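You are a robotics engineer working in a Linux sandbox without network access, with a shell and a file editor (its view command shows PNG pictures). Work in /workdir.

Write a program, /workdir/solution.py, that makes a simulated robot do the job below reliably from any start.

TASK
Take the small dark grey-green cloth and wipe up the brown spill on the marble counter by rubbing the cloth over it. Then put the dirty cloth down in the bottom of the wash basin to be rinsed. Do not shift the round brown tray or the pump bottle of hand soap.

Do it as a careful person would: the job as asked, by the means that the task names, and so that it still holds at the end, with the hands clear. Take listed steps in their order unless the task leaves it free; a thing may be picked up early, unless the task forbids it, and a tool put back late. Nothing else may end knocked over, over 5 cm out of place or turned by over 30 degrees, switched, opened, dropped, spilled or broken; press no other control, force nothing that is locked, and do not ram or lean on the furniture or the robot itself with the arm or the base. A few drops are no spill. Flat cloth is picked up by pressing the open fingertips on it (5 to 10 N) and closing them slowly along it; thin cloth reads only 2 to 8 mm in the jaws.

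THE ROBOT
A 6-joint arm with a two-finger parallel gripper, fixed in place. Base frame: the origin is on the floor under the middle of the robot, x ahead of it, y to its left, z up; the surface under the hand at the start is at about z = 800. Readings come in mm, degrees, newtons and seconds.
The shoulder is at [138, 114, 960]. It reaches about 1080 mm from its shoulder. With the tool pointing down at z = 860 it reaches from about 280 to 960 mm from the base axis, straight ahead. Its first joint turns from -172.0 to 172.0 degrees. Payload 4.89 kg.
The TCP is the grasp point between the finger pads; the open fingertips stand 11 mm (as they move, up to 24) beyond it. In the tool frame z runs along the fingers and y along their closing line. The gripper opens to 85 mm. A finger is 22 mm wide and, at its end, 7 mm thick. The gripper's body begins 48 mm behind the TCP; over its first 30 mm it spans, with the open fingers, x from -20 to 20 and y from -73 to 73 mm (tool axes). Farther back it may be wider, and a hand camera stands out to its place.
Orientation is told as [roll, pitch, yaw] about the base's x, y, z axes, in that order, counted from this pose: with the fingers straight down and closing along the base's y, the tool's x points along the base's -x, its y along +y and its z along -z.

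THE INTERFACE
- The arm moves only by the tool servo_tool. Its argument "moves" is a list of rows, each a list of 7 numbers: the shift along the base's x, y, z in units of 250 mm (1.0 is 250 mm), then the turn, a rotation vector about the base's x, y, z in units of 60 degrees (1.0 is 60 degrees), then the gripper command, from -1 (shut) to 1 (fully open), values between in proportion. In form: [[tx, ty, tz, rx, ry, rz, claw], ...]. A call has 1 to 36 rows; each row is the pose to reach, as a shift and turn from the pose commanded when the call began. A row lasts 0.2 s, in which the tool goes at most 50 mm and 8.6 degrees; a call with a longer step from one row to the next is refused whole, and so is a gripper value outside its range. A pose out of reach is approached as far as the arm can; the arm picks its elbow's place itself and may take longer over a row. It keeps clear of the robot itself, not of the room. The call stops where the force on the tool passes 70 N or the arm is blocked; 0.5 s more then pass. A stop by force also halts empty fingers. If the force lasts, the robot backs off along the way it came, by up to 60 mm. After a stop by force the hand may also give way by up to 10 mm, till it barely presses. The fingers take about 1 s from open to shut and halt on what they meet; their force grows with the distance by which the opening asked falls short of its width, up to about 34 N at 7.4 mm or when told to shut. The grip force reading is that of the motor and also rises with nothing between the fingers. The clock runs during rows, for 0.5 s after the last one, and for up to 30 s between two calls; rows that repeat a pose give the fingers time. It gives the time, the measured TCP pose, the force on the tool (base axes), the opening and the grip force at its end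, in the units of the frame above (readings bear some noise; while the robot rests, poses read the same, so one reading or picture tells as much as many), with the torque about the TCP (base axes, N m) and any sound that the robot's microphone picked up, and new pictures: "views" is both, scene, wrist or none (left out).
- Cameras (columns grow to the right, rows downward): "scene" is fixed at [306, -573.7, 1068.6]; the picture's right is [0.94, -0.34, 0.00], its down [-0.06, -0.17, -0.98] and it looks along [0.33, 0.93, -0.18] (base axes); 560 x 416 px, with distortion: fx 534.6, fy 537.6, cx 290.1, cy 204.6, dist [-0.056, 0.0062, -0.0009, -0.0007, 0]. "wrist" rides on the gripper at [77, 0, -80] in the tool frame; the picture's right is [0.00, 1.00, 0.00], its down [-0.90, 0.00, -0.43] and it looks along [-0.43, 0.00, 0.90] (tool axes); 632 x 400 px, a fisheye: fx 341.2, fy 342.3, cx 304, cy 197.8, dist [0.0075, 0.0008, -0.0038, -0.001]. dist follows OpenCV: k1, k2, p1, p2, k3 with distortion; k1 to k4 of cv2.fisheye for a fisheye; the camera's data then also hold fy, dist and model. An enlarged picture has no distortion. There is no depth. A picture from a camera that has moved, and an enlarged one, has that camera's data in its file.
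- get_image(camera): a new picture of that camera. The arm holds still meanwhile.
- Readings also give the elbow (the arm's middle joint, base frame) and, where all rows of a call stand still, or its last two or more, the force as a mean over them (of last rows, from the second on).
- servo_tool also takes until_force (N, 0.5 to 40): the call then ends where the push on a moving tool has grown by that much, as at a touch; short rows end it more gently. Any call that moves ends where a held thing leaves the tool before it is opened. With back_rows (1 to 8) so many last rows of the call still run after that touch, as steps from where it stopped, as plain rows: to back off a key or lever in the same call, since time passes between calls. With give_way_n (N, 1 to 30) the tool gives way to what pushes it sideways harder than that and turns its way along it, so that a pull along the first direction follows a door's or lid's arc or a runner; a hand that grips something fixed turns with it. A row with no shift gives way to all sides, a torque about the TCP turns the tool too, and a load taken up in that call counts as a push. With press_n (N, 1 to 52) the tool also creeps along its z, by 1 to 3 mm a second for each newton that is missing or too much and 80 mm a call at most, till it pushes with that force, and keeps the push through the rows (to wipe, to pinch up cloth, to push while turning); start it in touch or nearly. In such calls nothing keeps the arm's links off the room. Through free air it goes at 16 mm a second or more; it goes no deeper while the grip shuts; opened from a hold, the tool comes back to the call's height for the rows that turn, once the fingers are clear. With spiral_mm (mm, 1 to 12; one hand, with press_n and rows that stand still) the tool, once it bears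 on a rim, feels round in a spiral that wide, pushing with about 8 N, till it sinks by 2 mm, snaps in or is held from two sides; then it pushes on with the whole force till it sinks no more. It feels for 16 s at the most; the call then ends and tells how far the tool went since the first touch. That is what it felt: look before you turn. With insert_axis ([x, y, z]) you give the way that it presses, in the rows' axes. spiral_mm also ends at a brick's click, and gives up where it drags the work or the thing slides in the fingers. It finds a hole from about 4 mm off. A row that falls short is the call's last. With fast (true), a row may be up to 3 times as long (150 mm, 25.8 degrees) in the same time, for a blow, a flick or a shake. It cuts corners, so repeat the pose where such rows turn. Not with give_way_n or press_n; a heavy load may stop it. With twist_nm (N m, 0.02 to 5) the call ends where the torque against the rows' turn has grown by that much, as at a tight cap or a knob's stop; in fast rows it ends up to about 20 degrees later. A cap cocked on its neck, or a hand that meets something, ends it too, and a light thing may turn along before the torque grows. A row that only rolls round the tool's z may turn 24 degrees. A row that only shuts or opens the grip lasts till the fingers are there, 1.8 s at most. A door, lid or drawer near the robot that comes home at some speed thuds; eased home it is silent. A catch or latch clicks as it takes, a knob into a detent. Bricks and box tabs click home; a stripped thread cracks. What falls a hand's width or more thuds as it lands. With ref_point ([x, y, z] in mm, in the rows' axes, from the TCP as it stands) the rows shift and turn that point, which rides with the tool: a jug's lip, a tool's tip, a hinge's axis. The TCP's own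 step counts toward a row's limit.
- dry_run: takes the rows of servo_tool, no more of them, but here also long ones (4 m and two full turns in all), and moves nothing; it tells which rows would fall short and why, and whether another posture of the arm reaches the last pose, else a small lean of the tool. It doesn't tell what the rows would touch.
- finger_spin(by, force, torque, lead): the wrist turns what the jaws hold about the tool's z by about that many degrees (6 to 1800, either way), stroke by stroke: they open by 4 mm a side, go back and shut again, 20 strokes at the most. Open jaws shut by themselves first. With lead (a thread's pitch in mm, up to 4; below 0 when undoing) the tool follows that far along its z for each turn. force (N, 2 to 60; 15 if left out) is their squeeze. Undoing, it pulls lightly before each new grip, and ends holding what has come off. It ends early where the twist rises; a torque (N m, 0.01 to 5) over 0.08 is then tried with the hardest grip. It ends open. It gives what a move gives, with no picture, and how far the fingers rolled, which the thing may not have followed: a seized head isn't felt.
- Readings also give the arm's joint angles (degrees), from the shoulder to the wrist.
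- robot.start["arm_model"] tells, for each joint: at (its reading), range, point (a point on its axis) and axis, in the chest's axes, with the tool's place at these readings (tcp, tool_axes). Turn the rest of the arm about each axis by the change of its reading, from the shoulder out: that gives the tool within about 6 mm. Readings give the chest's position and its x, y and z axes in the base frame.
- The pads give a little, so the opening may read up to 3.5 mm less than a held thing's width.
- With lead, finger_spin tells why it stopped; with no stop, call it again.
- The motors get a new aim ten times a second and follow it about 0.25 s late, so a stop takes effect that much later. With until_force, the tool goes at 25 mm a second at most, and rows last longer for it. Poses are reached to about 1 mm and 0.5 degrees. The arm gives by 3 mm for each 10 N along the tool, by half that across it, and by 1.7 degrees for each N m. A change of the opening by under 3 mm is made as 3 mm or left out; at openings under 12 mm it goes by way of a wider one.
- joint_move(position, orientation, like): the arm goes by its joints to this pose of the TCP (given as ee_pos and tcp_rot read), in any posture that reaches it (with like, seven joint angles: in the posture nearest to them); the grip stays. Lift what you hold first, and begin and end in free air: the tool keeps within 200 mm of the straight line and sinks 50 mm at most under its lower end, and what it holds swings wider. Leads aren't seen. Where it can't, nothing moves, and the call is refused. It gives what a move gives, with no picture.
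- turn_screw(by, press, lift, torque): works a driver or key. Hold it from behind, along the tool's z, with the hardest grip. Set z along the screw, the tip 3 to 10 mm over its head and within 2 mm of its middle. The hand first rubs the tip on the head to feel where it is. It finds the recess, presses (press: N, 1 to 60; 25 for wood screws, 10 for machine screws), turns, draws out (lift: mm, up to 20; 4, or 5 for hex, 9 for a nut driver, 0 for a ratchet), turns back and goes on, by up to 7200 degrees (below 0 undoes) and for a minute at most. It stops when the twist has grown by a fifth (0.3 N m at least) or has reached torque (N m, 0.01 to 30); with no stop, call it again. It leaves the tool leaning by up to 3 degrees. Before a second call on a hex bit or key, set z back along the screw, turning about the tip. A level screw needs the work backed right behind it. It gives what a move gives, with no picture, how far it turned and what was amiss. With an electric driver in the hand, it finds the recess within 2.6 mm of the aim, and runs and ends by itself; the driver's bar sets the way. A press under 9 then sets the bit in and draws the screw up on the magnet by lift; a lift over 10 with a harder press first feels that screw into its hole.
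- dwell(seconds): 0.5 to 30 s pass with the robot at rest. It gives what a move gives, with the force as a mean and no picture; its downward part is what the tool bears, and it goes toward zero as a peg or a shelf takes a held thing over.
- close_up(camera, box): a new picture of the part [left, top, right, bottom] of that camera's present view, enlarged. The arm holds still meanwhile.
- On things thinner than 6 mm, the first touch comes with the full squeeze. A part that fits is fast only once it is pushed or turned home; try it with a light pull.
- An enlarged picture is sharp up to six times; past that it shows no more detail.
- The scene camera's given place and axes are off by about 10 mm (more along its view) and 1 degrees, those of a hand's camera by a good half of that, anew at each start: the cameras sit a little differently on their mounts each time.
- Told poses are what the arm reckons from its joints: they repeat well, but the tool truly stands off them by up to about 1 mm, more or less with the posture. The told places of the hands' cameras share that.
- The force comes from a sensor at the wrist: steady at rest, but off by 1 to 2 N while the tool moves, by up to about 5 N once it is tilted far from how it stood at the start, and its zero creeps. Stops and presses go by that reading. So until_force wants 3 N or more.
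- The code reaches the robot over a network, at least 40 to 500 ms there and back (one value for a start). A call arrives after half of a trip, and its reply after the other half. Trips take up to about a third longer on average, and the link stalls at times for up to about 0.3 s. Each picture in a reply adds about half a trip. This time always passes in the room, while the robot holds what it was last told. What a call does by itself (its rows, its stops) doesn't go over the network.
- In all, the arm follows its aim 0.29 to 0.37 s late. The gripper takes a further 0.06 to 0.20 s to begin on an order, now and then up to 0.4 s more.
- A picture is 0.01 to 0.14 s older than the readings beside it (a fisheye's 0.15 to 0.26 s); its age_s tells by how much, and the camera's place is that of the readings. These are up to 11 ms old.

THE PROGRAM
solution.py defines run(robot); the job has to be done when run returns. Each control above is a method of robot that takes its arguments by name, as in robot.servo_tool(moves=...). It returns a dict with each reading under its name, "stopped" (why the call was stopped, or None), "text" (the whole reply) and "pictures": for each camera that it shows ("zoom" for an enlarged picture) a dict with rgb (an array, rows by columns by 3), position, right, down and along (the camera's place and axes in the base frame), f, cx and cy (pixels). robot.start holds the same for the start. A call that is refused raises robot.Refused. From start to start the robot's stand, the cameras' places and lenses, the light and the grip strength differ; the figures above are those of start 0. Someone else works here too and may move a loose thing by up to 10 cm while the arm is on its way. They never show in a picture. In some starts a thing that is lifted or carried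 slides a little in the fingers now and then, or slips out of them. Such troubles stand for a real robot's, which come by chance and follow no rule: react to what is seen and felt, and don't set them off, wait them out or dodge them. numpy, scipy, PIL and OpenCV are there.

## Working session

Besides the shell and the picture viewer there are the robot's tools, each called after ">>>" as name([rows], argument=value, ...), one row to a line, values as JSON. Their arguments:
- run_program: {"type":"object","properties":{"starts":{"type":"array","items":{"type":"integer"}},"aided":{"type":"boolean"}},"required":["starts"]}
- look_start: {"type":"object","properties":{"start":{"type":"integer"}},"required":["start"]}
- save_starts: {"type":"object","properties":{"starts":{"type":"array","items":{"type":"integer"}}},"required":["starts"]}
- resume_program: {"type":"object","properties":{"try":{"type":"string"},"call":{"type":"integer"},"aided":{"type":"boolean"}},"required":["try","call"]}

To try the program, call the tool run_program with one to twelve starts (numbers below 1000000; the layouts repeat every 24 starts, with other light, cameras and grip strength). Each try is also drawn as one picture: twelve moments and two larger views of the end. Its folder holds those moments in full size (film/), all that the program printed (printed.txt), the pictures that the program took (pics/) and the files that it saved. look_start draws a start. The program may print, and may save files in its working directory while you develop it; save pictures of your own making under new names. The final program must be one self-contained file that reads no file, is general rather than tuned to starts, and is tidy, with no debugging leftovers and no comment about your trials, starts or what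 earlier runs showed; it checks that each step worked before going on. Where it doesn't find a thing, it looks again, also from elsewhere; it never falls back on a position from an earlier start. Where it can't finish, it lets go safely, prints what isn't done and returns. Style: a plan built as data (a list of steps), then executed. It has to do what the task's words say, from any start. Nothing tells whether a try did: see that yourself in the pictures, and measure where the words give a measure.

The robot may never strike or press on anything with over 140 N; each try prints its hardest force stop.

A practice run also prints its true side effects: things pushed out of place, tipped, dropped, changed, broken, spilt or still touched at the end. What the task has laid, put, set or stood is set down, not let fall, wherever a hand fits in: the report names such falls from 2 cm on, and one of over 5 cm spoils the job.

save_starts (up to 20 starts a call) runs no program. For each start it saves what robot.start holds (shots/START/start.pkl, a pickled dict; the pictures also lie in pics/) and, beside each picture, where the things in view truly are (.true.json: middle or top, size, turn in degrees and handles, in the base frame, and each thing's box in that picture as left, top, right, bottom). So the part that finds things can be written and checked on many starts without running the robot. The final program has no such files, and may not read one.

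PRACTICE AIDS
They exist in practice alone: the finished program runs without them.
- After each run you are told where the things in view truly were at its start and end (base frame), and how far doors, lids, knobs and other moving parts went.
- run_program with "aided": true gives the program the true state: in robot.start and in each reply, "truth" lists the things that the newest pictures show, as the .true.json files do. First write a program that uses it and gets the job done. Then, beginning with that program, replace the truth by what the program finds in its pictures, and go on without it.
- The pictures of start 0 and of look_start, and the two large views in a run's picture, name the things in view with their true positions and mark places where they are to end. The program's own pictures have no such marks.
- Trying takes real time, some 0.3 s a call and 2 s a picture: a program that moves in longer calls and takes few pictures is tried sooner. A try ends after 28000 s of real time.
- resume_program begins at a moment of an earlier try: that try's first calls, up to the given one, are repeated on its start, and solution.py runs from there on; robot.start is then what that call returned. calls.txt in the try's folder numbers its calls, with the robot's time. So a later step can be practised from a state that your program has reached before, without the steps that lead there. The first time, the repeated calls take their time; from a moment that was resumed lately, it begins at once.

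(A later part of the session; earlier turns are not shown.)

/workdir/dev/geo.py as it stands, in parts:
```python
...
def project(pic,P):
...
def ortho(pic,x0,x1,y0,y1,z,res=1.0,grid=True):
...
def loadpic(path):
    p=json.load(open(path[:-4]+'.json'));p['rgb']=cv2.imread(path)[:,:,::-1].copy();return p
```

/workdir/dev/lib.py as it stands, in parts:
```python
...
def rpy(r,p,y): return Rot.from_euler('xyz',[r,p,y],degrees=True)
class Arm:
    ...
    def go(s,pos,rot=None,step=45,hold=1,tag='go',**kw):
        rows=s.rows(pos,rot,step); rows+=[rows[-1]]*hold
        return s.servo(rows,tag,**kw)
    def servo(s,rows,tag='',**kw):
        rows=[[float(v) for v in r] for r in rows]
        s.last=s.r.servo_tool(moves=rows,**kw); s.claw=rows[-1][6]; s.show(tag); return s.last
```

```bash
cd /workdir; cat runs/004_start0/printed.txt | head -60; ls runs/004_start0 runs/004_start0/pics runs/004_start0/film; cat runs/004_start0/calls.txt | cut -c1-200
```

```text
[{'name': 'cleaning cloth', 'centre': [820.0, 491.0, 814.0], 'corners': [[864.0, 432.0, 806.0], [853.0, 558.0, 817.0], [773.0, 556.0, 821.0], [780.0, 436.0, 822.0]], 'top_z': 831.0, 'own_corners': [[770.0, 548.0, 816.0], [773.0, 556.0, 821.0], [853.0, 552.0, 806.0], [854.0, 541.0, 805.0]], 'lies_open': 0.18}, {'name': 'wash basin', 'top': [820.0, 124.0, 648.0], 'size': [180.0, 120.0], 'yaw': -90.0}, {'name': 'rust remover trigger', 'centre': [583.0, -249.0, 1025.0], 'handles': [[584.0, -242.0, 1020.0]], 'moves': 'turns', 'axis': [-0.98, 0.21, 0.0], 'pivot': [582.0, -253.0, 1048.0], 'now': -0.0, 'shut_open': [0.0, 20.0]}, {'name': 'rust remover', 'centre': [575.0, -285.0, 935.0], 'size': [111.0, 58.0, 270.0], 'yaw': -102.0, 'tilt': 0, 'foot_top_z': [800.0, 1070.0]}, {'name': 'surface cleaner', 'centre': [600.0, -420.0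, 935.0], 'size': [111.0, 58.0, 270.0], 'yaw': -108.0, 'tilt': 0, 'foot_top_z': [800.0, 1070.0]}]
go t 2.9 pos [600.0, 291.6, 1099.9] rot [-0.1, 0.0, 0.0] F [-0.3, -0.1, -0.1] T [0.02, -0.03, 0.0] w 85.2 g 0.1 stop None
       {'name': 'cleaning cloth', 'centre': [820.0, 491.0, 814.0], 'corners': [[864.0, 432.0, 806.0], [853.0, 558.0, 817.0], [773.0, 556.0, 821.0], [780.0, 436.0, 822.0]], 'top_z': 831.0, 'own_corners': [[770.0, 548.0, 816.0], [773.0, 556.0, 821.0], [853.0, 552.0, 806.0], [854.0, 541.0, 805.0]], 'lies_open': 0.18}
go t 4.8 pos [619.5, 460.9, 1050.2] rot [0.0, 0.0, 0.0] F [-0.3, -0.2, 0.0] T [0.03, -0.05, 0.01] w 85.2 g 0.0 stop None
       {'name': 'cleaning cloth', 'centre': [820.0, 491.0, 814.0], 'corners': [[864.0, 432.0, 806.0], [853.0, 558.0, 817.0], [773.0, 556.0, 821.0], [780.0, 436.0, 822.0]], 'top_z': 831.0, 'own_corners': [[770.0, 548.0, 816.0], [773.0, 556.0, 821.0], [853.0, 552.0, 806.0], [854.0, 541.0, 805.0]], 'lies_open': 0.18}
go t 6.7 pos [720.0, 490.8, 950.3] rot [0.0, -12.0, 0.0] F [0.2, 0.7, -0.3] T [-0.15, 0.02, -0.02] w 85.2 g 0.2 stop None
       {'name': 'cleaning cloth', 'centre': [820.0, 491.0, 814.0], 'corners': [[864.0, 432.0, 806.0], [853.0, 558.0, 817.0], [773.0, 556.0, 821.0], [780.0, 436.0, 822.0]], 'top_z': 831.0, 'own_corners': [[770.0, 548.0, 816.0], [773.0, 556.0, 821.0], [853.0, 552.0, 806.0], [854.0, 541.0, 805.0]], 'lies_open': 0.18}
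go t 8.4 pos [805.2, 491.3, 879.2] rot [0.0, -12.1, 0.0] F [0.2, 0.4, -0.3] T [-0.1, 0.05, -0.02] w 85.2 g 0.1 stop None
       {'name': 'cleaning cloth', 'centre': [820.0, 491.0, 814.0], 'corners': [[864.0, 432.0, 806.0], [853.0, 558.0, 817.0], [773.0, 556.0, 821.0], [780.0, 436.0, 822.0]], 'top_z': 831.0, 'own_corners': [[770.0, 548.0, 816.0], [773.0, 556.0, 821.0], [853.0, 552.0, 806.0], [854.0, 541.0, 805.0]], 'lies_open': 0.18}
time_s: 8.4
ee_pos: [805.2, 491.3, 879.2]
tcp_rot: [0.0, -12.1, 0.0]
ft_force: [0.2, 0.4, -0.3]
torque: [-0.1, 0.05, -0.02]
width: 85.2
grasp_force: 0.1
joint angles: [26.2, 57.9, 0.0, 45.1, 113.9, 95.3, 25.7]
elbow: [379.9, 164.9, 1186.0]
joints allow a turn about the tool's z of: [150.0, -200.0]
chest position: [-0.1, 0.0, 960.1]
chest axes: [[1.0, -0.0001, 0.0], [0.0001, 1.0, 0.0], [0.0, 0.0, 1.0]]
touch t 12.2 pos [814.8, 490.9, 826.2] rot [0.0, -12.1, 0.0] F [0.3, 0.9, 2.2] T [-0.16, 0.07, -0.02] w 85.2 g 0.6 stop stopped in row 15: the force on the tool changed by as much as was asked; the commanded pose now lies on the row's line, as far along as the tool got
       {'name': 'cleaning cloth', 'centre': [822.0, 492.0, 812.0], 'corners': [[864.0, 432.0, 805.0], [854.0, 559.0, 817.0], [775.0, 557.0, 815.0], [792.0, 429.0, 812.0]], 'top_z': 830.0, 'own_corners': [[771.0, 549.0, 816.0], [775.0, 557.0, 815.0], [854.0, 553.0, 806.0], [855.0, 541.0, 805.0]], 'lies_open': 0.17}
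time_s: 12.2
ee_pos: [814.8, 490.9, 826.2]
tcp_rot: [0.0, -12.1, 0.0]
ft_force: [0.3, 0.9, 2.2]
torque: [-0.16, 0.07, -0.02]
width: 85.2
grasp_force: 0.6
joint angles: [25.9, 62.0, 0.0, 45.2, 118.1, 95.3, 25.4]
elbow: [394.0, 170.0, 1160.0]
joints allow a turn about the tool's z of: [150.0, -200.0]
chest position: [-0.2, 0.0, 960.1]
chest axes: [[1.0, 0.0, 0.0001], [0.0, 1.0, 0.0], [-0.0001, 0.0, 1.0]]
stopped in row 15: the force on the tool changed by as much as was asked; the commanded pose now lies on the row's line, as far along as the tool got
pinch t 20.5 pos [813.2, 490.6, 838.7] rot [0.0, -12.0, -0.2] F [0.2, 0.7, 7.4] T [-0.19, 0.1, -0.04] w 16.1 g 30.4 stop None
       {'name': 'cleaning cloth', 'centre': [823.0, 491.0, 820.0], 'corners': [[862.0, 454.0, 805.0], [844.0, 535.0, 812.0], [785.0, 532.0, 820.0], [795.0, 459.0, 811.0]], 'top_z': 850.0, 'own_corners': [[780.0, 525.0, 816.0], [785.0, 532.0, 820.0], [848.0, 529.0, 805.0], [851.0, 518.0, 805.0]], 'lies_open': 0.1}
time_s: 20.5
ee_pos: [813.2, 490.6, 838.7]
tcp_rot: [0.0, -12.0, -0.2]
ft_force: [0.2, 0.7, 7.4]
mean force: [0.31, 0.24, 8.6]
torque: [-0.19, 0.1, -0.04]
width: 16.1
grasp_force: 30.4
joint angles: [25.9, 61.1, 0.0, 45.0, 116.9, 95.2, 25.6]
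elbow: [392.0, 168.9, 1164.9]
joints allow a turn about the tool's z of: [150.0, -200.0]
chest position: [-0.3, -0.1, 960.1]
chest axes: [[1.0, 0.0, 0.0002], [0.0, 1.0, 0.0001], [-0.0002, -0.0001, 1.0]]
go t 22.6 pos [807.0, 490.2, 874.7] rot [0.0, -11.9, -0.1] F [0.3, 0.3, -0.8] T [-0.09, 0.05, 0.0] w 15.5 g 28.7 stop None
       {'name': 'cleaning cloth', 'centre': [817.0, 490.0, 851.0], 'corners': [[837.0, 525.0, 825.0], [782.0, 529.0, 830.0], [780.0, 465.0, 840.0], [849.0, 457.0, 844.0]], 'top_z': 886.0, 'own_corners': [[775.0, 522.0, 834.0], [782.0, 529.0, 830.0], [849.0, 497.0, 811.0], [841.0, 499.0, 807.0]], 'lies_open': 0.08}
go t 24.7 pos [787.2, 490.9, 954.4] rot [0.0, -11.9, -0.1] F [0.8, 0.4, -1.3] T [-0.12, 0.08, -0.02] w 15.5 g 28.5 stop None
       {'name': 'cleaning cloth', 'centre': [797.0, 491.0, 931.0], 'corners': [[818.0, 526.0, 905.0], [762.0, 530.0, 910.0], [760.0, 466.0, 919.0], [829.0, 458.0, 924.0]], 'top_z': 966.0, 'own_corners': [[756.0, 523.0, 913.0], [762.0, 530.0, 910.0], [830.0, 498.0, 891.0], [821.0, 500.0, 887.0]], 'lies_open': 0.08}
go t 27.8 pos [590.2, 465.1, 979.8] rot [0.2, -0.1, -0.1] F [0.6, -0.1, -0.1] T [0.02, 0.13, 0.01] w 15.5 g 28.8 stop None
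       {'name': 'cleaning cloth', 'centre': [595.0, 466.0, 955.0], 'corners': [[639.0, 474.0, 968.0], [557.0, 504.0, 942.0], [557.0, 440.0, 951.0], [625.0, 433.0, 941.0]], 'top_z': 994.0, 'own_corners': [[551.0, 498.0, 947.0], [557.0, 504.0, 942.0], [618.0, 473.0, 909.0], [609.0, 475.0, 907.0]], 'lies_open': 0.08}
runs/004_start0:
calls.txt
film
film.png
pics
printed.txt
solution.py

runs/004_start0/film:
00_0s.png
01_3s.png
02_5s.png
03_7s.png
04_8s.png
05_12s.png
06_12s.png
07_20s.png
08_23s.png
09_25s.png
10_28s.png
11_28s.png

runs/004_start0/pics:
000_scene.json
000_scene.png
000_wrist.json
000_wrist.png
001_scene.json
001_scene.png
001_wrist.json
001_wrist.png
002_scene.json
002_scene.png
002_wrist.json
002_wrist.png
003_scene.json
003_scene.png
003_wrist.json
003_wrist.png
004_scene.json
004_scene.png
004_wrist.json
004_wrist.png
005_zoom.json
005_zoom.png
006_scene.json
006_scene.png
006_wrist.json
006_wrist.png
007_scene.json
007_scene.png
007_wrist.json
007_wrist.png
008_scene.json
008_scene.png
008_wrist.json
008_wrist.png
009_scene.json
009_scene.png
009_wrist.json
009_wrist.png
010_zoom.json
010_zoom.png
011_scene.json
011_scene.png
011_wrist.json
011_wrist.png
012_zoom.json
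012_zoom.png
1 2.9 s servo_tool
2 4.8 s servo_tool
3 6.7 s servo_tool
4 8.4 s servo_tool
5 8.6 s close_up
6 12.2 s servo_tool
7 20.5 s servo_tool
8 22.6 s servo_tool
9 24.7 s servo_tool
10 24.9 s close_up
11 27.8 s servo_tool
12 28.0 s close_up
```

View /workdir/runs/004_start0/film.png

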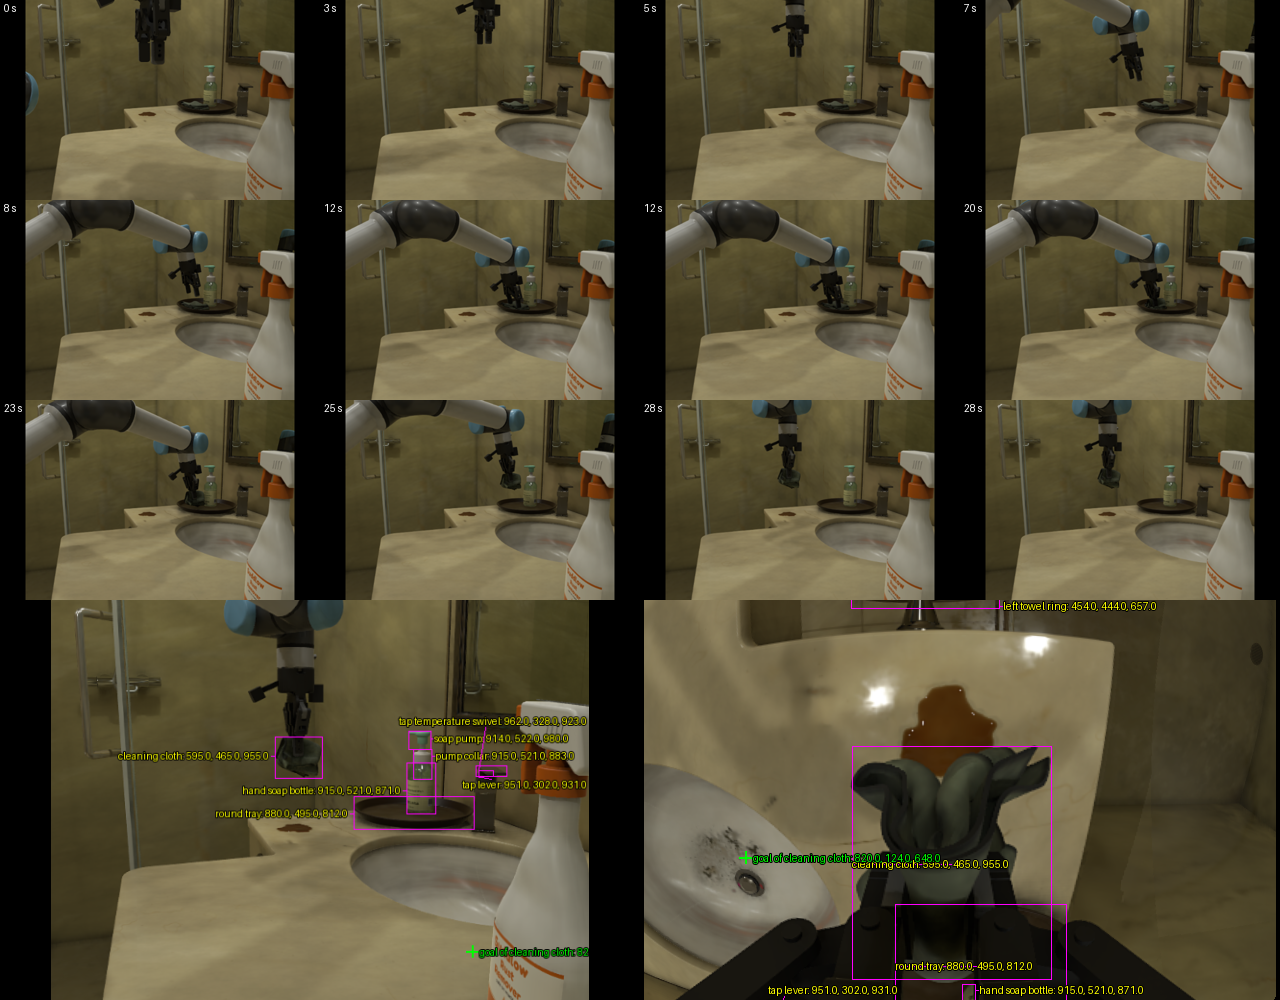

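```bash
cd /workdir; cat > dev/mont.py <<'E'
import sys,cv2,glob,numpy as np,os
run=sys.argv[1]; pat=sys.argv[2] if len(sys.argv)>2 else '*'
cols=int(sys.argv[3]) if len(sys.argv)>3 else 3
a=int(sys.argv[4]) if len(sys.argv)>4 else 0
b=int(sys.argv[5]) if len(sys.argv)>5 else 999
fs=[]
for p in pat.split(','): fs+=glob.glob(f'{run}/pics/*{p}.png')
fs=[f for f in sorted(fs) if a<=int(os.path.basename(f)[:3])<=b]
W=1896//max(cols,3);H=int(W*400/632)
ims=[]
for f in fs:
    im=cv2.imread(f);s=min(W/im.shape[1],H/im.shape[0]);im=cv2.resize(im,None,fx=s,fy=s,interpolation=cv2.INTER_AREA)
    im=(255*(im/255.)**0.75).astype(np.uint8)
    o=np.zeros((H,W,3),np.uint8);o[:im.shape[0],:im.shape[1]]=im[:H,:W]
    cv2.putText(o,os.path.basename(f)[:-4],(5,18),0,0.6,(0,255,255),2);ims.append(o)
while len(ims)%cols: ims.append(np.zeros((H,W,3),np.uint8))
cv2.imwrite('/workdir/dev/a.png',np.vstack([np.hstack(ims[r:r+cols]) for r in range(0,len(ims),cols)]))
E
python3 dev/mont.py runs/004_start0 wrist,zoom 3 1
```

```text
(no output)
```

View /workdir/dev/a.png

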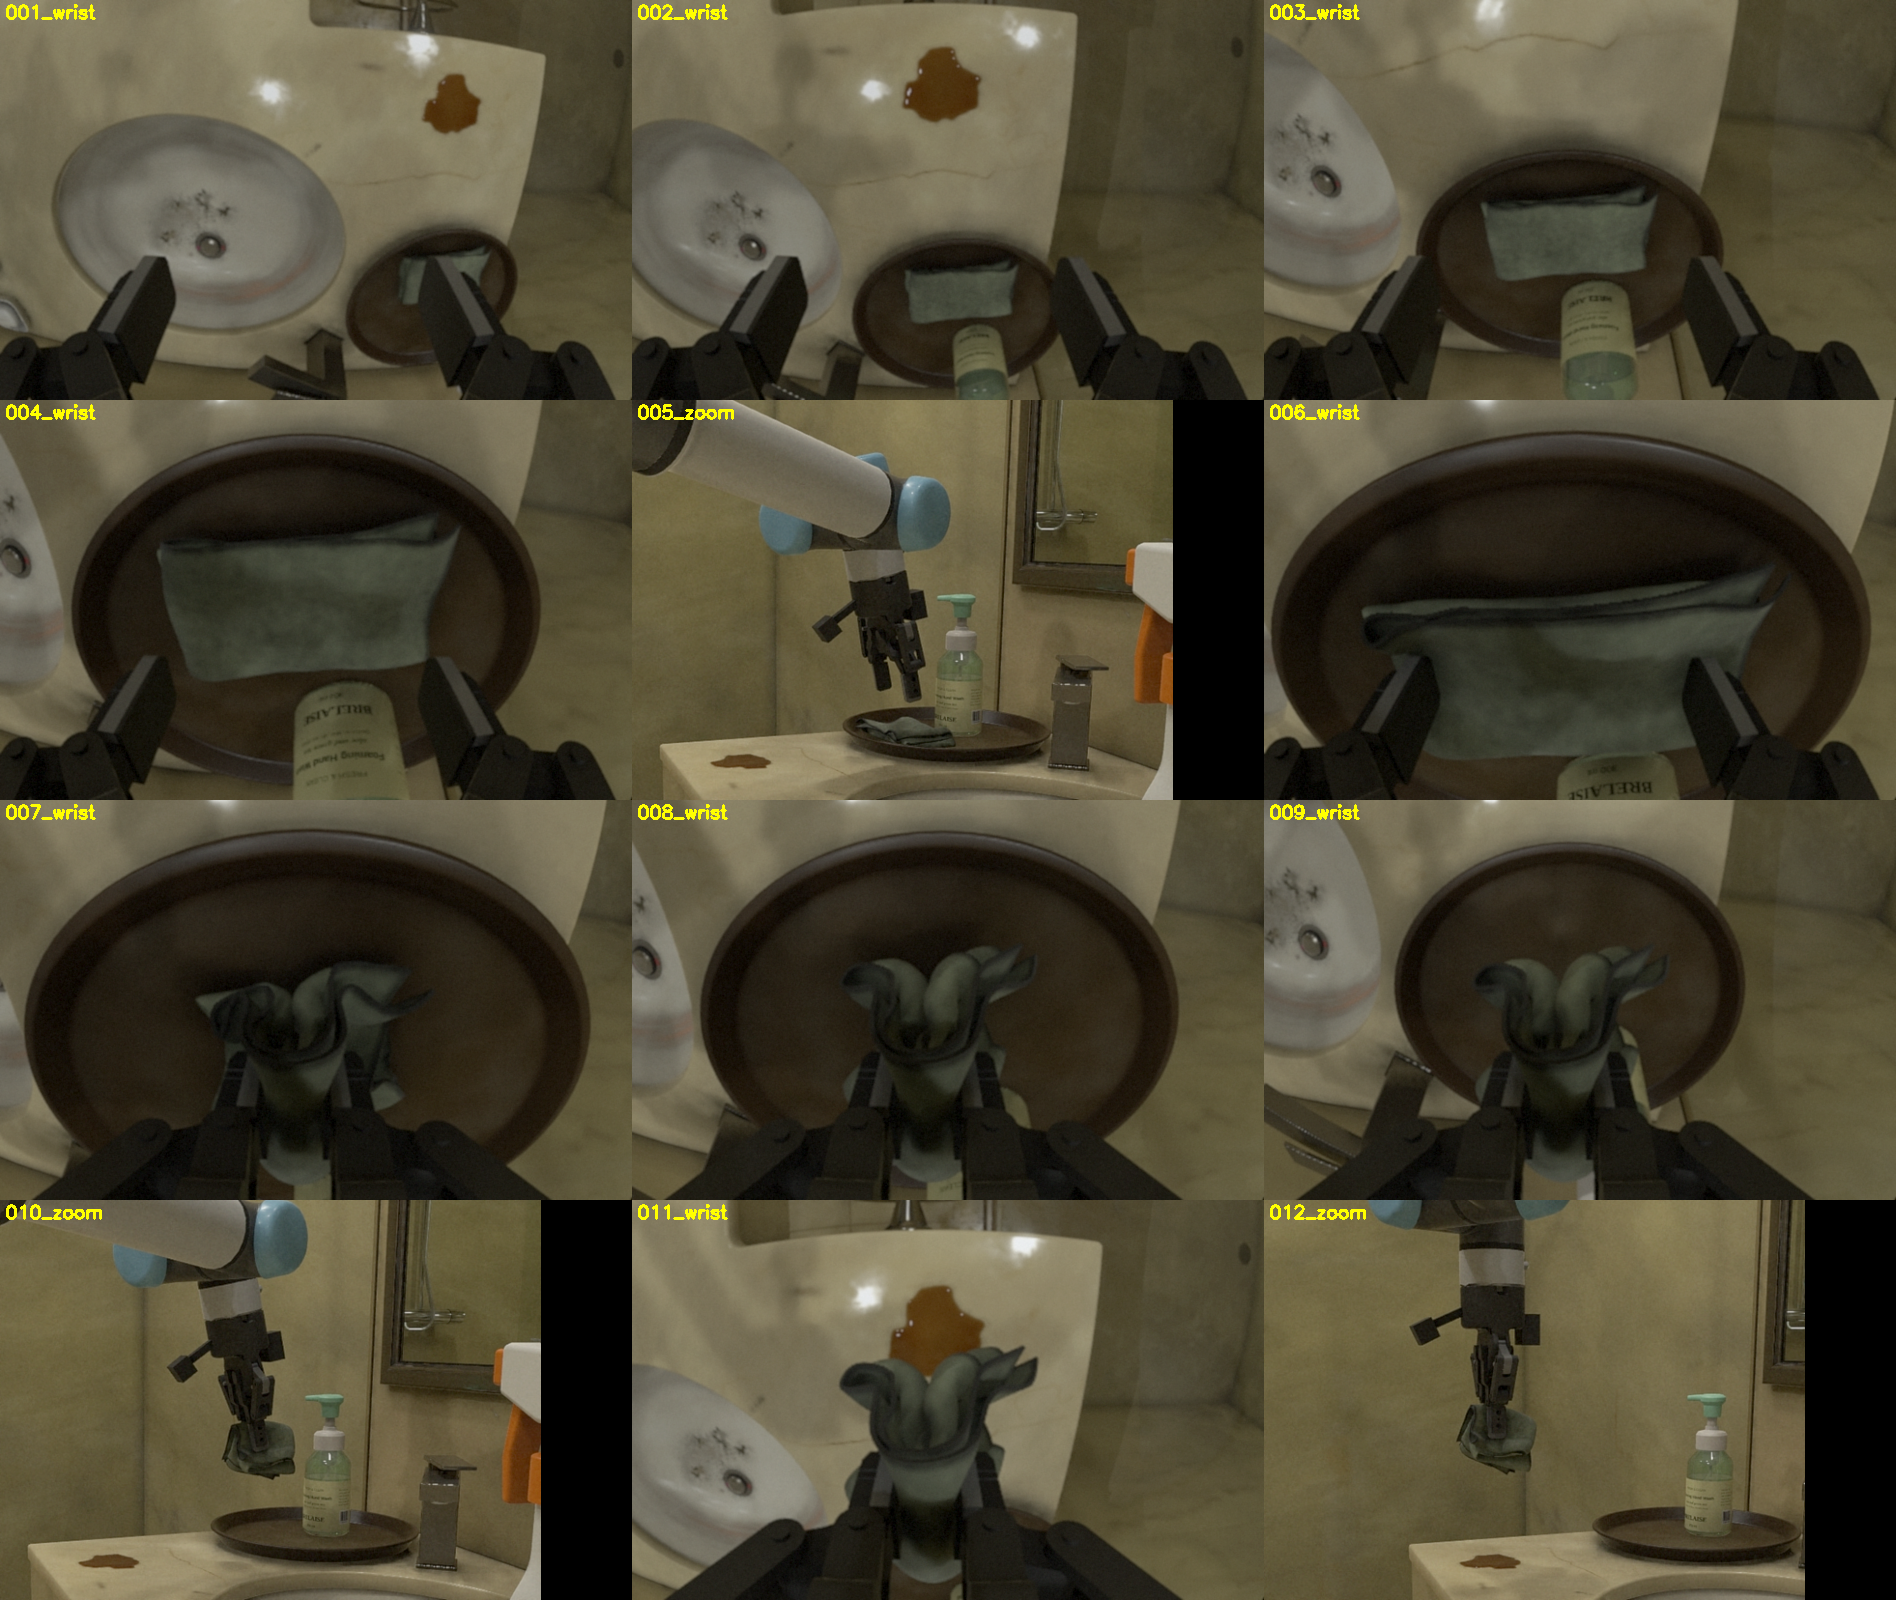

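```bash
cd /workdir; cat dev/lib.py > solution.py; cat >> solution.py <<'E'
def run(robot):
    a=Arm(robot,-1)
    s=np.array([590,465.])
    a.go([s[0],s[1]-50,890],rpy(0,0,0),step=25)
    a.go([s[0],s[1]-50,810],step=5,until_force=6,views='both',tag='touch')
    robot.close_up(camera='scene',box=[180,130,330,260])
    rows=[[0,0,0,0,0,0,-1]]*5+[[0,8*k/250,0,0,0,0,-1] for k in range(1,13)]
    a.servo(rows,'rub',press_n=8,views='both')
    robot.close_up(camera='scene',box=[180,130,330,260])
    a.go(a.pos+[0,0,100],step=25)
    a.go([s[0]+60,s[1],960],step=25,views='both')
    a.go([s[0],s[1]+50,890],rpy(0,0,0),step=25)
    a.go([s[0],s[1]+50,810],step=5,until_force=6,tag='touch')
    rows=[[0,0,0,0,0,0,-1]]*3+[[0,-10*k/250,0,0,0,0,-1] for k in range(1,11)]+[[0,(-100+10*k)/250,0,0,0,0,-1] for k in range(1,11)]+[[0,-10*k/250,0,0,0,0,-1] for k in range(1,11)]
    a.servo(rows,'rub',press_n=8,views='both')
    a.go(a.pos+[0,0,100],step=25)
    a.go([s[0]+60,s[1],960],step=25,views='both')
    robot.close_up(camera='scene',box=[180,130,330,260])
    a.go([810,124,900],step=30,views='both')
    a.go([810,124,740],step=25,views='both')
    a.go([810,124,660],step=5,until_force=4,views='both',tag='touch')
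    a.servo([[0,0,0,0,0,0,-1+k*0.25] for k in range(1,7)]+[[0,0,0,0,0,0,0.5]]*2,'open',views='both')
    a.go(a.pos+[0,0,80],step=15,views='both')
    a.go([720,124,950],step=30,views='both')
E
```

```text
(no output)
```

>>> resume_program(try="runs/004_start0", call=11, aided=true)

```text
start 0: the program ran to its end; ended at 76 s after 19 calls; force stops 0; side effects: none; picture: runs/005_start0/film.png
truly, at the start (base frame, mm): cleaning cloth middle [820.0, 491.0, 814.0], its own corners [[770.0, 548.0, 816.0], [773.0, 556.0, 821.0], [853.0, 552.0, 806.0], [854.0, 541.0, 805.0]], 18% lying open; wash basin top [820.0, 124.0, 648.0], turned -90.0 degrees; rust remover trigger middle [583.0, -249.0, 1025.0], turned to -0.0 degrees (shut 0.0, open 20.0); rust remover middle [575.0, -285.0, 935.0], turned -102.0 degrees; surface cleaner middle [600.0, -420.0, 935.0], turned -108.0 degrees
truly, at the end (base frame, mm): cleaning cloth middle [817.0, 114.0, 665.0], its own corners [[760.0, 144.0, 669.0], [766.0, 156.0, 664.0], [835.0, 134.0, 644.0], [822.0, 137.0, 645.0]], 13% lying open; tap lever middle [951.0, 302.0, 931.0], turned to -0.0 degrees (shut 0.0, open 25.0); tap temperature swivel middle [962.0, 328.0, 923.0], turned to 14.0 degrees (shut -40.0, open 40.0); pop-up waste middle [882.0, 116.0, 646.0], slid to -0.0 (shut 0.0, open 11.0); rust remover trigger middle [583.0, -249.0, 1025.0], turned to -0.0 degrees (shut 0.0, open 20.0); round tray middle [880.0, 495.0, 812.0], turned -90.0 degrees; rust remover middle [575.0, -285.0, 935.0], turned -102.0 degrees; pump collar middle [915.0, 521.0, 883.0], turned -68.0 degrees
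truly, parts that move: rust remover trigger turns from 0 (shut) to 20 (open) degrees: -0 at the start, -0 to -0 on the way, -0 at the end; tap lever turns from 0 (shut) to 25 (open) degrees: -0 at the start, -0 to -0 on the way, -0 at the end; tap temperature swivel turns from -40 (shut) to 40 (open) degrees: 14 at the start, 14 to 14 on the way, 14 at the end; soap pump slides from 0 (shut) to 12 (open) mm: -0 at the start, -0 to -0 on the way, -0 at the end; left towel ring turns from 0 (shut) to 90 (open) degrees: 0 at the start, 0 to 0 on the way, 0 at the end; pop-up waste slides from 0 (shut) to 11 (open) mm: -0 at the start, -0 to -0 on the way, -0 at the end
, [845.0, 90.0, 862.0]], 'top_z': 914.0, 'own_corners': [[774.0, 157.0, 869.0], [779.0, 164.0, 863.0], [835.0, 132.0, 830.0], [822.0, 134.0, 830.0]], 'lies_open': 0.08}
go t 64.2 pos [809.8, 123.9, 740.1] rot [0.2, 0.0, -0.1] F [0.2, 0.1, 0.1] T [-0.06, 0.05, 0.02] w 15.5 g 28.5 stop None
       {'name': 'cleaning cloth', 'centre': [814.0, 124.0, 716.0], 'corners': [[859.0, 133.0, 729.0], [778.0, 165.0, 703.0], [776.0, 99.0, 713.0], [844.0, 91.0, 702.0]], 'top_z': 754.0, 'own_corners': [[772.0, 158.0, 708.0], [778.0, 165.0, 703.0], [834.0, 133.0, 670.0], [821.0, 135.0, 669.0]], 'lies_open': 0.08}
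touch t 67.8 pos [810.0, 124.3, 686.9] rot [0.2, -0.1, -0.1] F [1.1, -0.3, 2.2] T [-0.04, 0.03, 0.02] w 15.5 g 28.2 stop stopped in row 14: the force on the tool changed by as much as was asked; the commanded pose now lies on the row's line, as far along as the tool got
       {'name': 'cleaning cloth', 'centre': [815.0, 124.0, 665.0], 'corners': [[860.0, 133.0, 676.0], [788.0, 170.0, 664.0], [781.0, 97.0, 669.0], [840.0, 86.0, 650.0]], 'top_z': 701.0, 'own_corners': [[778.0, 162.0, 664.0], [788.0, 170.0, 664.0], [835.0, 134.0, 644.0], [822.0, 137.0, 645.0]], 'lies_open': 0.09}
open t 71.0 pos [809.7, 124.3, 686.4] rot [0.1, -0.1, -0.1] F [0.0, -0.1, -0.2] T [0.01, 0.03, 0.03] w 63.9 g 0.1 stop None
       {'name': 'cleaning cloth', 'centre': [817.0, 115.0, 665.0], 'corners': [[844.0, 65.0, 648.0], [831.0, 168.0, 651.0], [766.0, 157.0, 665.0], [773.0, 84.0, 671.0]], 'top_z': 706.0, 'own_corners': [[761.0, 145.0, 668.0], [766.0, 157.0, 665.0], [835.0, 134.0, 644.0], [822.0, 137.0, 645.0]], 'lies_open': 0.13}
go t 73.3 pos [810.0, 124.1, 766.0] rot [0.1, -0.1, -0.1] F [-0.1, 0.4, -0.2] T [-0.08, 0.01, 0.01] w 63.9 g 0.0 stop None
       {'name': 'cleaning cloth', 'centre': [817.0, 114.0, 665.0], 'corners': [[845.0, 64.0, 648.0], [831.0, 168.0, 651.0], [766.0, 156.0, 664.0], [774.0, 81.0, 674.0]], 'top_z': 706.0, 'own_corners': [[760.0, 144.0, 669.0], [766.0, 156.0, 664.0], [835.0, 134.0, 644.0], [822.0, 137.0, 645.0]], 'lies_open': 0.13}
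go t 75.8 pos [720.0, 124.6, 950.2] rot [0.1, -0.1, -0.1] F [0.0, 0.1, -0.6] T [-0.02, 0.01, 0.02] w 63.9 g 0.2 stop None
       {'name': 'cleaning cloth', 'centre': [817.0, 114.0, 665.0], 'corners': [[845.0, 64.0, 648.0], [831.0, 168.0, 651.0], [766.0, 156.0, 664.0], [774.0, 81.0, 674.0]], 'top_z': 706.0, 'own_corners': [[760.0, 144.0, 669.0], [766.0, 156.0, 664.0], [835.0, 134.0, 644.0], [822.0, 137.0, 645.0]], 'lies_open': 0.13}
```

```bash
cd /workdir; ls runs
```

```text
002_start1
004_start0
005_start0
```

```bash
cd /workdir; grep -v "^   " runs/005_start0/printed.txt | cut -c1-150; python3 dev/mont.py runs/005_start0 wrist,zoom 4 1; ls -la --time-style=full-iso runs/005_start0/pics | head -8
```

```text
go t 29.8 pos [590.5, 414.8, 890.0] rot [-0.2, 0.2, 0.4] F [0.1, 0.5, 0.1] T [-0.1, 0.02, 0.03] w 15.5 g 28.4 stop None
touch t 33.3 pos [590.2, 415.5, 837.4] rot [-0.3, 0.1, 0.4] F [0.5, -0.4, 2.1] T [-0.02, 0.03, -0.01] w 15.5 g 28.4 stop stopped in row 14: the force 
rub t 37.8 pos [590.5, 510.5, 835.3] rot [-0.4, 0.0, 0.3] F [0.2, -2.5, 8.2] T [-0.11, 0.0, 0.0] w 15.5 g 29.2 stop None
go t 39.9 pos [589.8, 511.0, 931.8] rot [-0.2, 0.2, 0.4] F [0.3, -0.1, -0.5] T [-0.01, 0.05, 0.01] w 15.5 g 28.6 stop None
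go t 41.6 pos [649.6, 464.2, 960.1] rot [-0.2, 0.2, 0.4] F [0.3, 0.1, -0.6] T [-0.04, 0.06, -0.02] w 15.5 g 28.6 stop None
go t 43.7 pos [590.3, 515.8, 889.4] rot [0.2, 0.1, -0.1] F [-0.1, -0.1, -0.1] T [-0.02, 0.0, 0.01] w 15.5 g 28.4 stop None
touch t 46.9 pos [591.4, 515.0, 840.5] rot [0.2, -0.1, -0.1] F [0.1, -0.4, 2.3] T [-0.04, 0.01, 0.02] w 15.5 g 28.5 stop stopped in row 13: the force 
rub t 54.2 pos [590.9, 416.4, 836.5] rot [0.5, -0.2, -0.1] F [0.2, 3.4, 8.0] T [-0.03, 0.06, 0.02] w 15.5 g 28.8 stop None
go t 56.1 pos [590.1, 414.8, 932.5] rot [0.2, 0.0, -0.1] F [0.2, 0.2, -0.7] T [-0.07, 0.05, 0.01] w 15.5 g 28.6 stop None
go t 57.9 pos [649.7, 465.4, 960.0] rot [0.2, 0.0, -0.1] F [-0.1, -0.2, -0.5] T [-0.01, -0.03, 0.02] w 15.5 g 29.1 stop None
go t 61.7 pos [810.7, 123.3, 900.3] rot [0.2, 0.0, -0.1] F [-0.1, 0.6, -0.5] T [-0.13, -0.01, 0.03] w 15.5 g 28.8 stop None
go t 64.2 pos [809.8, 123.9, 740.1] rot [0.2, 0.0, -0.1] F [0.2, 0.1, 0.1] T [-0.06, 0.05, 0.02] w 15.5 g 28.5 stop None
touch t 67.8 pos [810.0, 124.3, 686.9] rot [0.2, -0.1, -0.1] F [1.1, -0.3, 2.2] T [-0.04, 0.03, 0.02] w 15.5 g 28.2 stop stopped in row 14: the force 
open t 71.0 pos [809.7, 124.3, 686.4] rot [0.1, -0.1, -0.1] F [0.0, -0.1, -0.2] T [0.01, 0.03, 0.03] w 63.9 g 0.1 stop None
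go t 73.3 pos [810.0, 124.1, 766.0] rot [0.1, -0.1, -0.1] F [-0.1, 0.4, -0.2] T [-0.08, 0.01, 0.01] w 63.9 g 0.0 stop None
go t 75.8 pos [720.0, 124.6, 950.2] rot [0.1, -0.1, -0.1] F [0.0, 0.1, -0.6] T [-0.02, 0.01, 0.02] w 63.9 g 0.2 stop None
total 8372
drwxr-xr-x 2 agent agent   4096 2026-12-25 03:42:31.294143528 +0000 .
drwxr-xr-x 4 agent agent   4096 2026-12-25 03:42:43.703851489 +0000 ..
-rw-r--r-- 1 agent agent    276 1970-01-01 00:00:00.000000000 +0000 015_scene.json
-rw-r--r-- 1 agent agent 330415 1970-01-01 00:00:00.000000000 +0000 015_scene.png
-rw-r--r-- 1 agent agent    269 1970-01-01 00:00:00.000000000 +0000 015_wrist.json
-rw-r--r-- 1 agent agent 291019 1970-01-01 00:00:00.000000000 +0000 015_wrist.png
-rw-r--r-- 1 agent agent    276 1970-01-01 00:00:00.000000000 +0000 017_scene.json
```

View /workdir/dev/a.png

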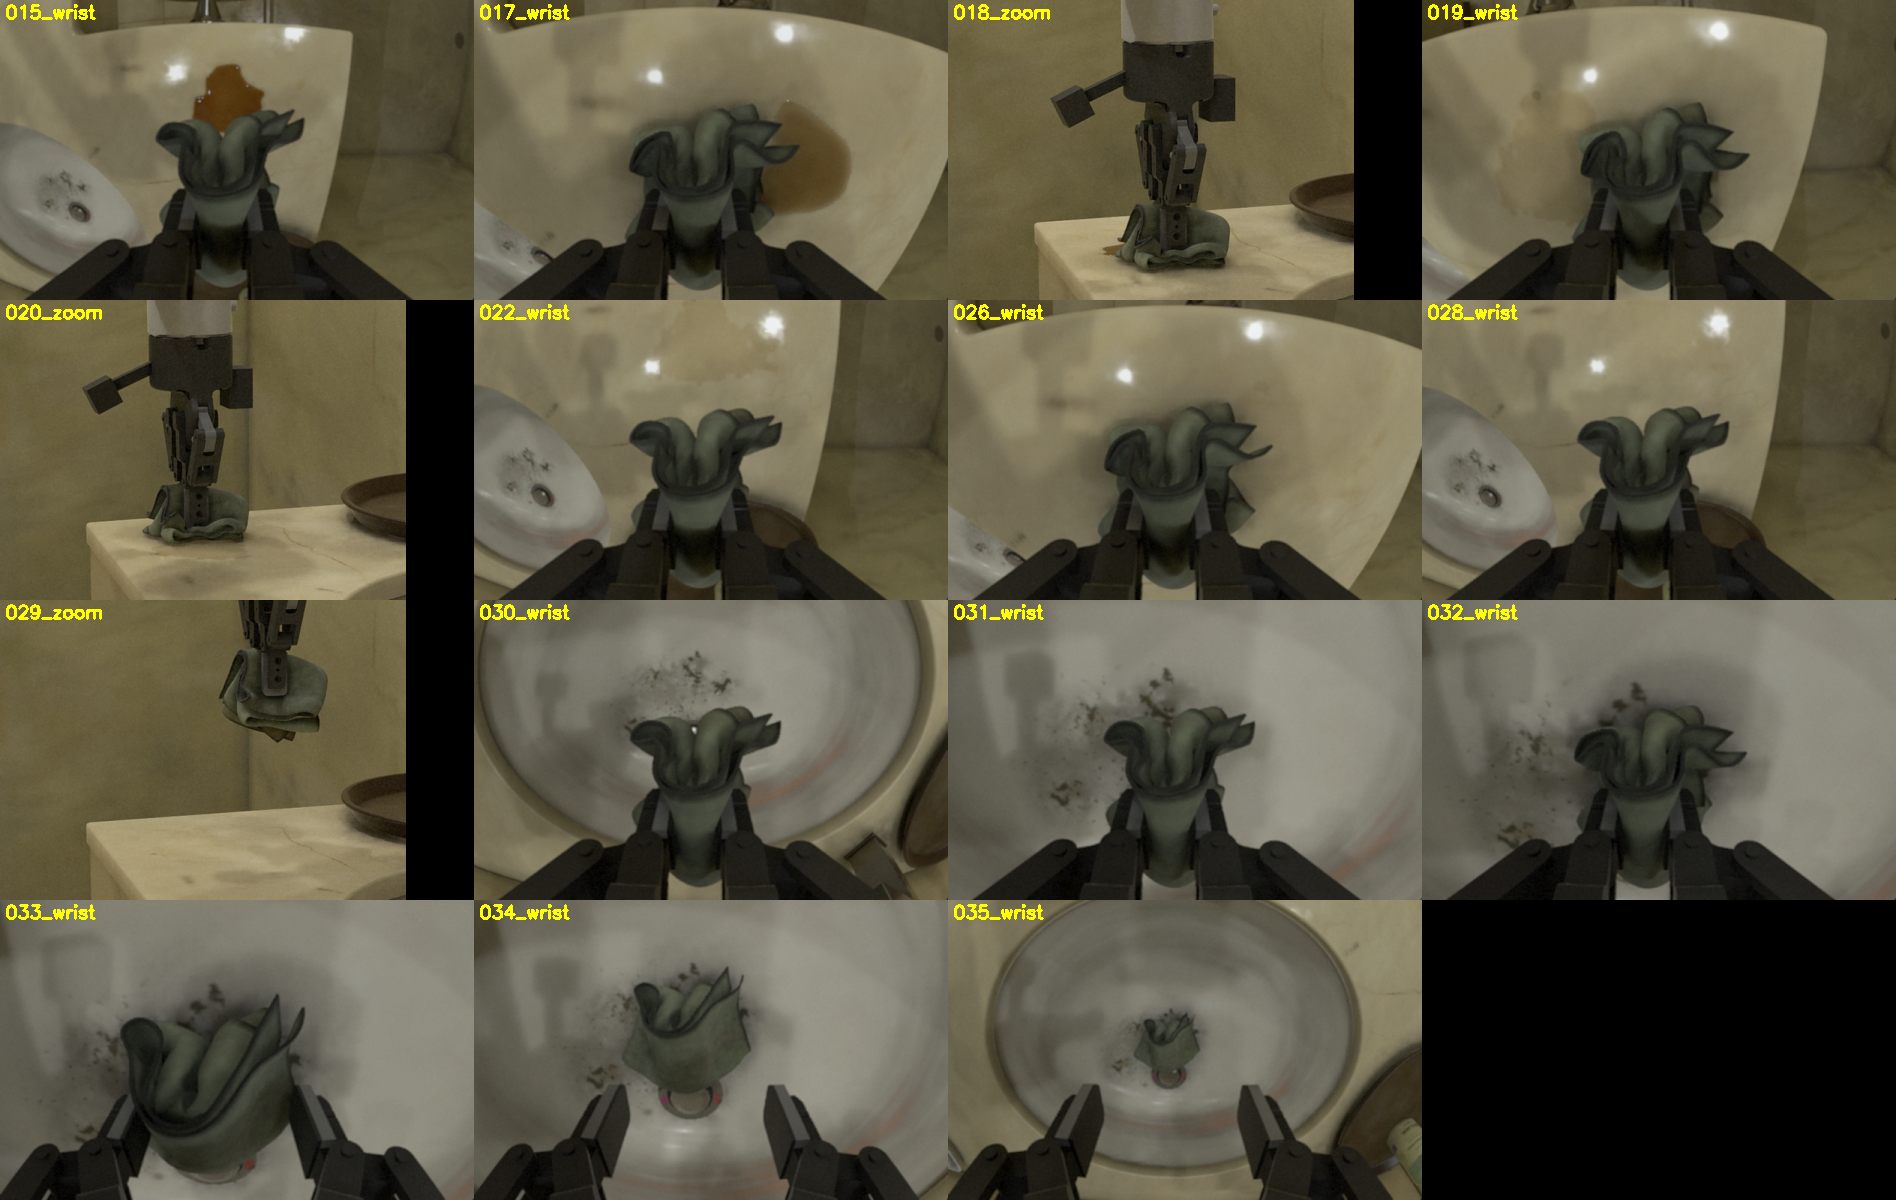

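```bash
cd /workdir; cat runs/005_start0/pics/018_zoom.json; python3 -c "
import sys;sys.path.insert(0,'dev')
from geo import *
p=loadpic('runs/005_start0/pics/018_zoom.png'); print(p['rgb'].shape)
im=p['rgb'][:,:,::-1].copy(); im=(255*(im/255.)**0.6).astype(np.uint8)
S=1.5; im=cv2.resize(im,None,fx=S,fy=S)
for dx in range(-120,81,20):
  for dz in range(-40,201,20):
    u=project(p,[590.2+dx,415.5,837.4+dz])*S
    cv2.circle(im,(int(u[0]),int(u[1])),3 if dx==0 or dz==0 else 1,(0,0,255) if dx==0 or dz==0 else (0,255,255),-1)
outs=[]
for n in ('022','028'):
  q=loadpic(f'runs/005_start0/pics/{n}_wrist.png')
  o=ortho(q,500,720,330,620,800,0.7,False).astype(np.float32)
  g=cv2.GaussianBlur(o,(0,0),2)+1
  c=np.log(g[...,2]/g[...,0]); c-=np.median(c); d=np.log(g[...,2]/g[...,1]); d-=np.median(d)
  outs.append(np.hstack([o.astype(np.uint8),cv2.applyColorMap(np.clip(128+c*600,0,255).astype(np.uint8),cv2.COLORMAP_JET),cv2.applyColorMap(np.clip(128+d*1800,0,255).astype(np.uint8),cv2.COLORMAP_JET)]))
o=np.vstack(outs); o=cv2.resize(o,(int(o.shape[1]*im.shape[0]/o.shape[0]),im.shape[0]))
cv2.imwrite('dev/a.png',np.hstack([im,o]))"
```

```text
{"position": [306.0, -573.7, 1068.6], "right": [0.9416, -0.3367, 0.0], "down": [-0.0592, -0.1655, -0.9844], "along": [0.3315, 0.9269, -0.1758], "f": 1705.7, "cx": 392.3, "cy": 237.1, "age_s": 0.03}(414, 560, 3)
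```

View /workdir/dev/a.png

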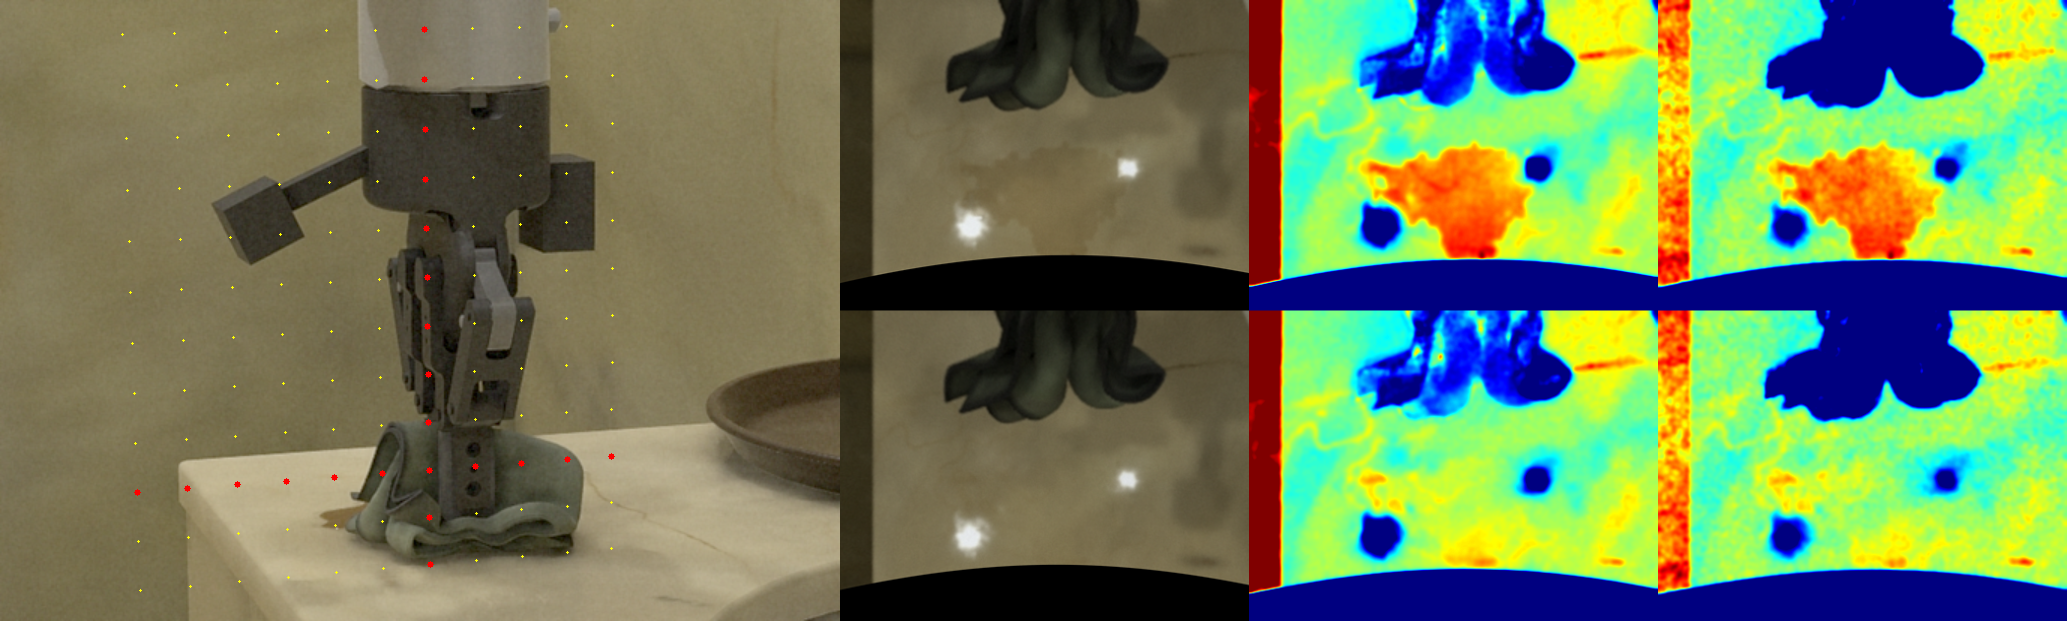

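```bash
cd /workdir; cat dev/lib.py > solution.py; cat >> solution.py <<'E'
def lookpose(T,az,tilt,d,up):
    R=rpy(0,-(tilt+up-25.4),az)
    a,t=np.radians([az,tilt])
    cam=np.asarray(T,float)-d*np.array([np.cos(a)*np.sin(t),np.sin(a)*np.sin(t),-np.cos(t)])
    return cam-R.apply([-77,0,80]),R
def run(robot):
    a=Arm(robot)
    def show(tag):
        l=a.last
        print(tag,l['time_s'],l['ee_pos'],l['tcp_rot'],l['stopped'],[(t['name'],t.get('centre')) for t in l['truth'] if t['name'] in('cleaning cloth','round tray','hand soap bottle')])
    a.show=show
    def cloth(): return np.array([t for t in a.last['truth'] if t['name']=='cleaning cloth'][0]['centre'])
    c=cloth()
    a.go([500,150,1150],rpy(0,-8,0),views='wrist',tag='A')
    T=c+[60,4,50]
    a.go(*lookpose(T,40,42,380,5),views='wrist',tag='C1')
    a.go(*lookpose([c[0]-230,c[1]-26,800],0,10,280,15),views='wrist',tag='B')
    a.go(*lookpose(T,0,42,380,5),views='wrist',tag='C2')
    c=cloth()
    a.go([c[0]-35,c[1],895],rpy(0,-12,0),views='wrist',tag='hover')
    a.go(a.pos+[10,0,-25],step=15,views='wrist',tag='lower')
E
```

```text
(no output)
```

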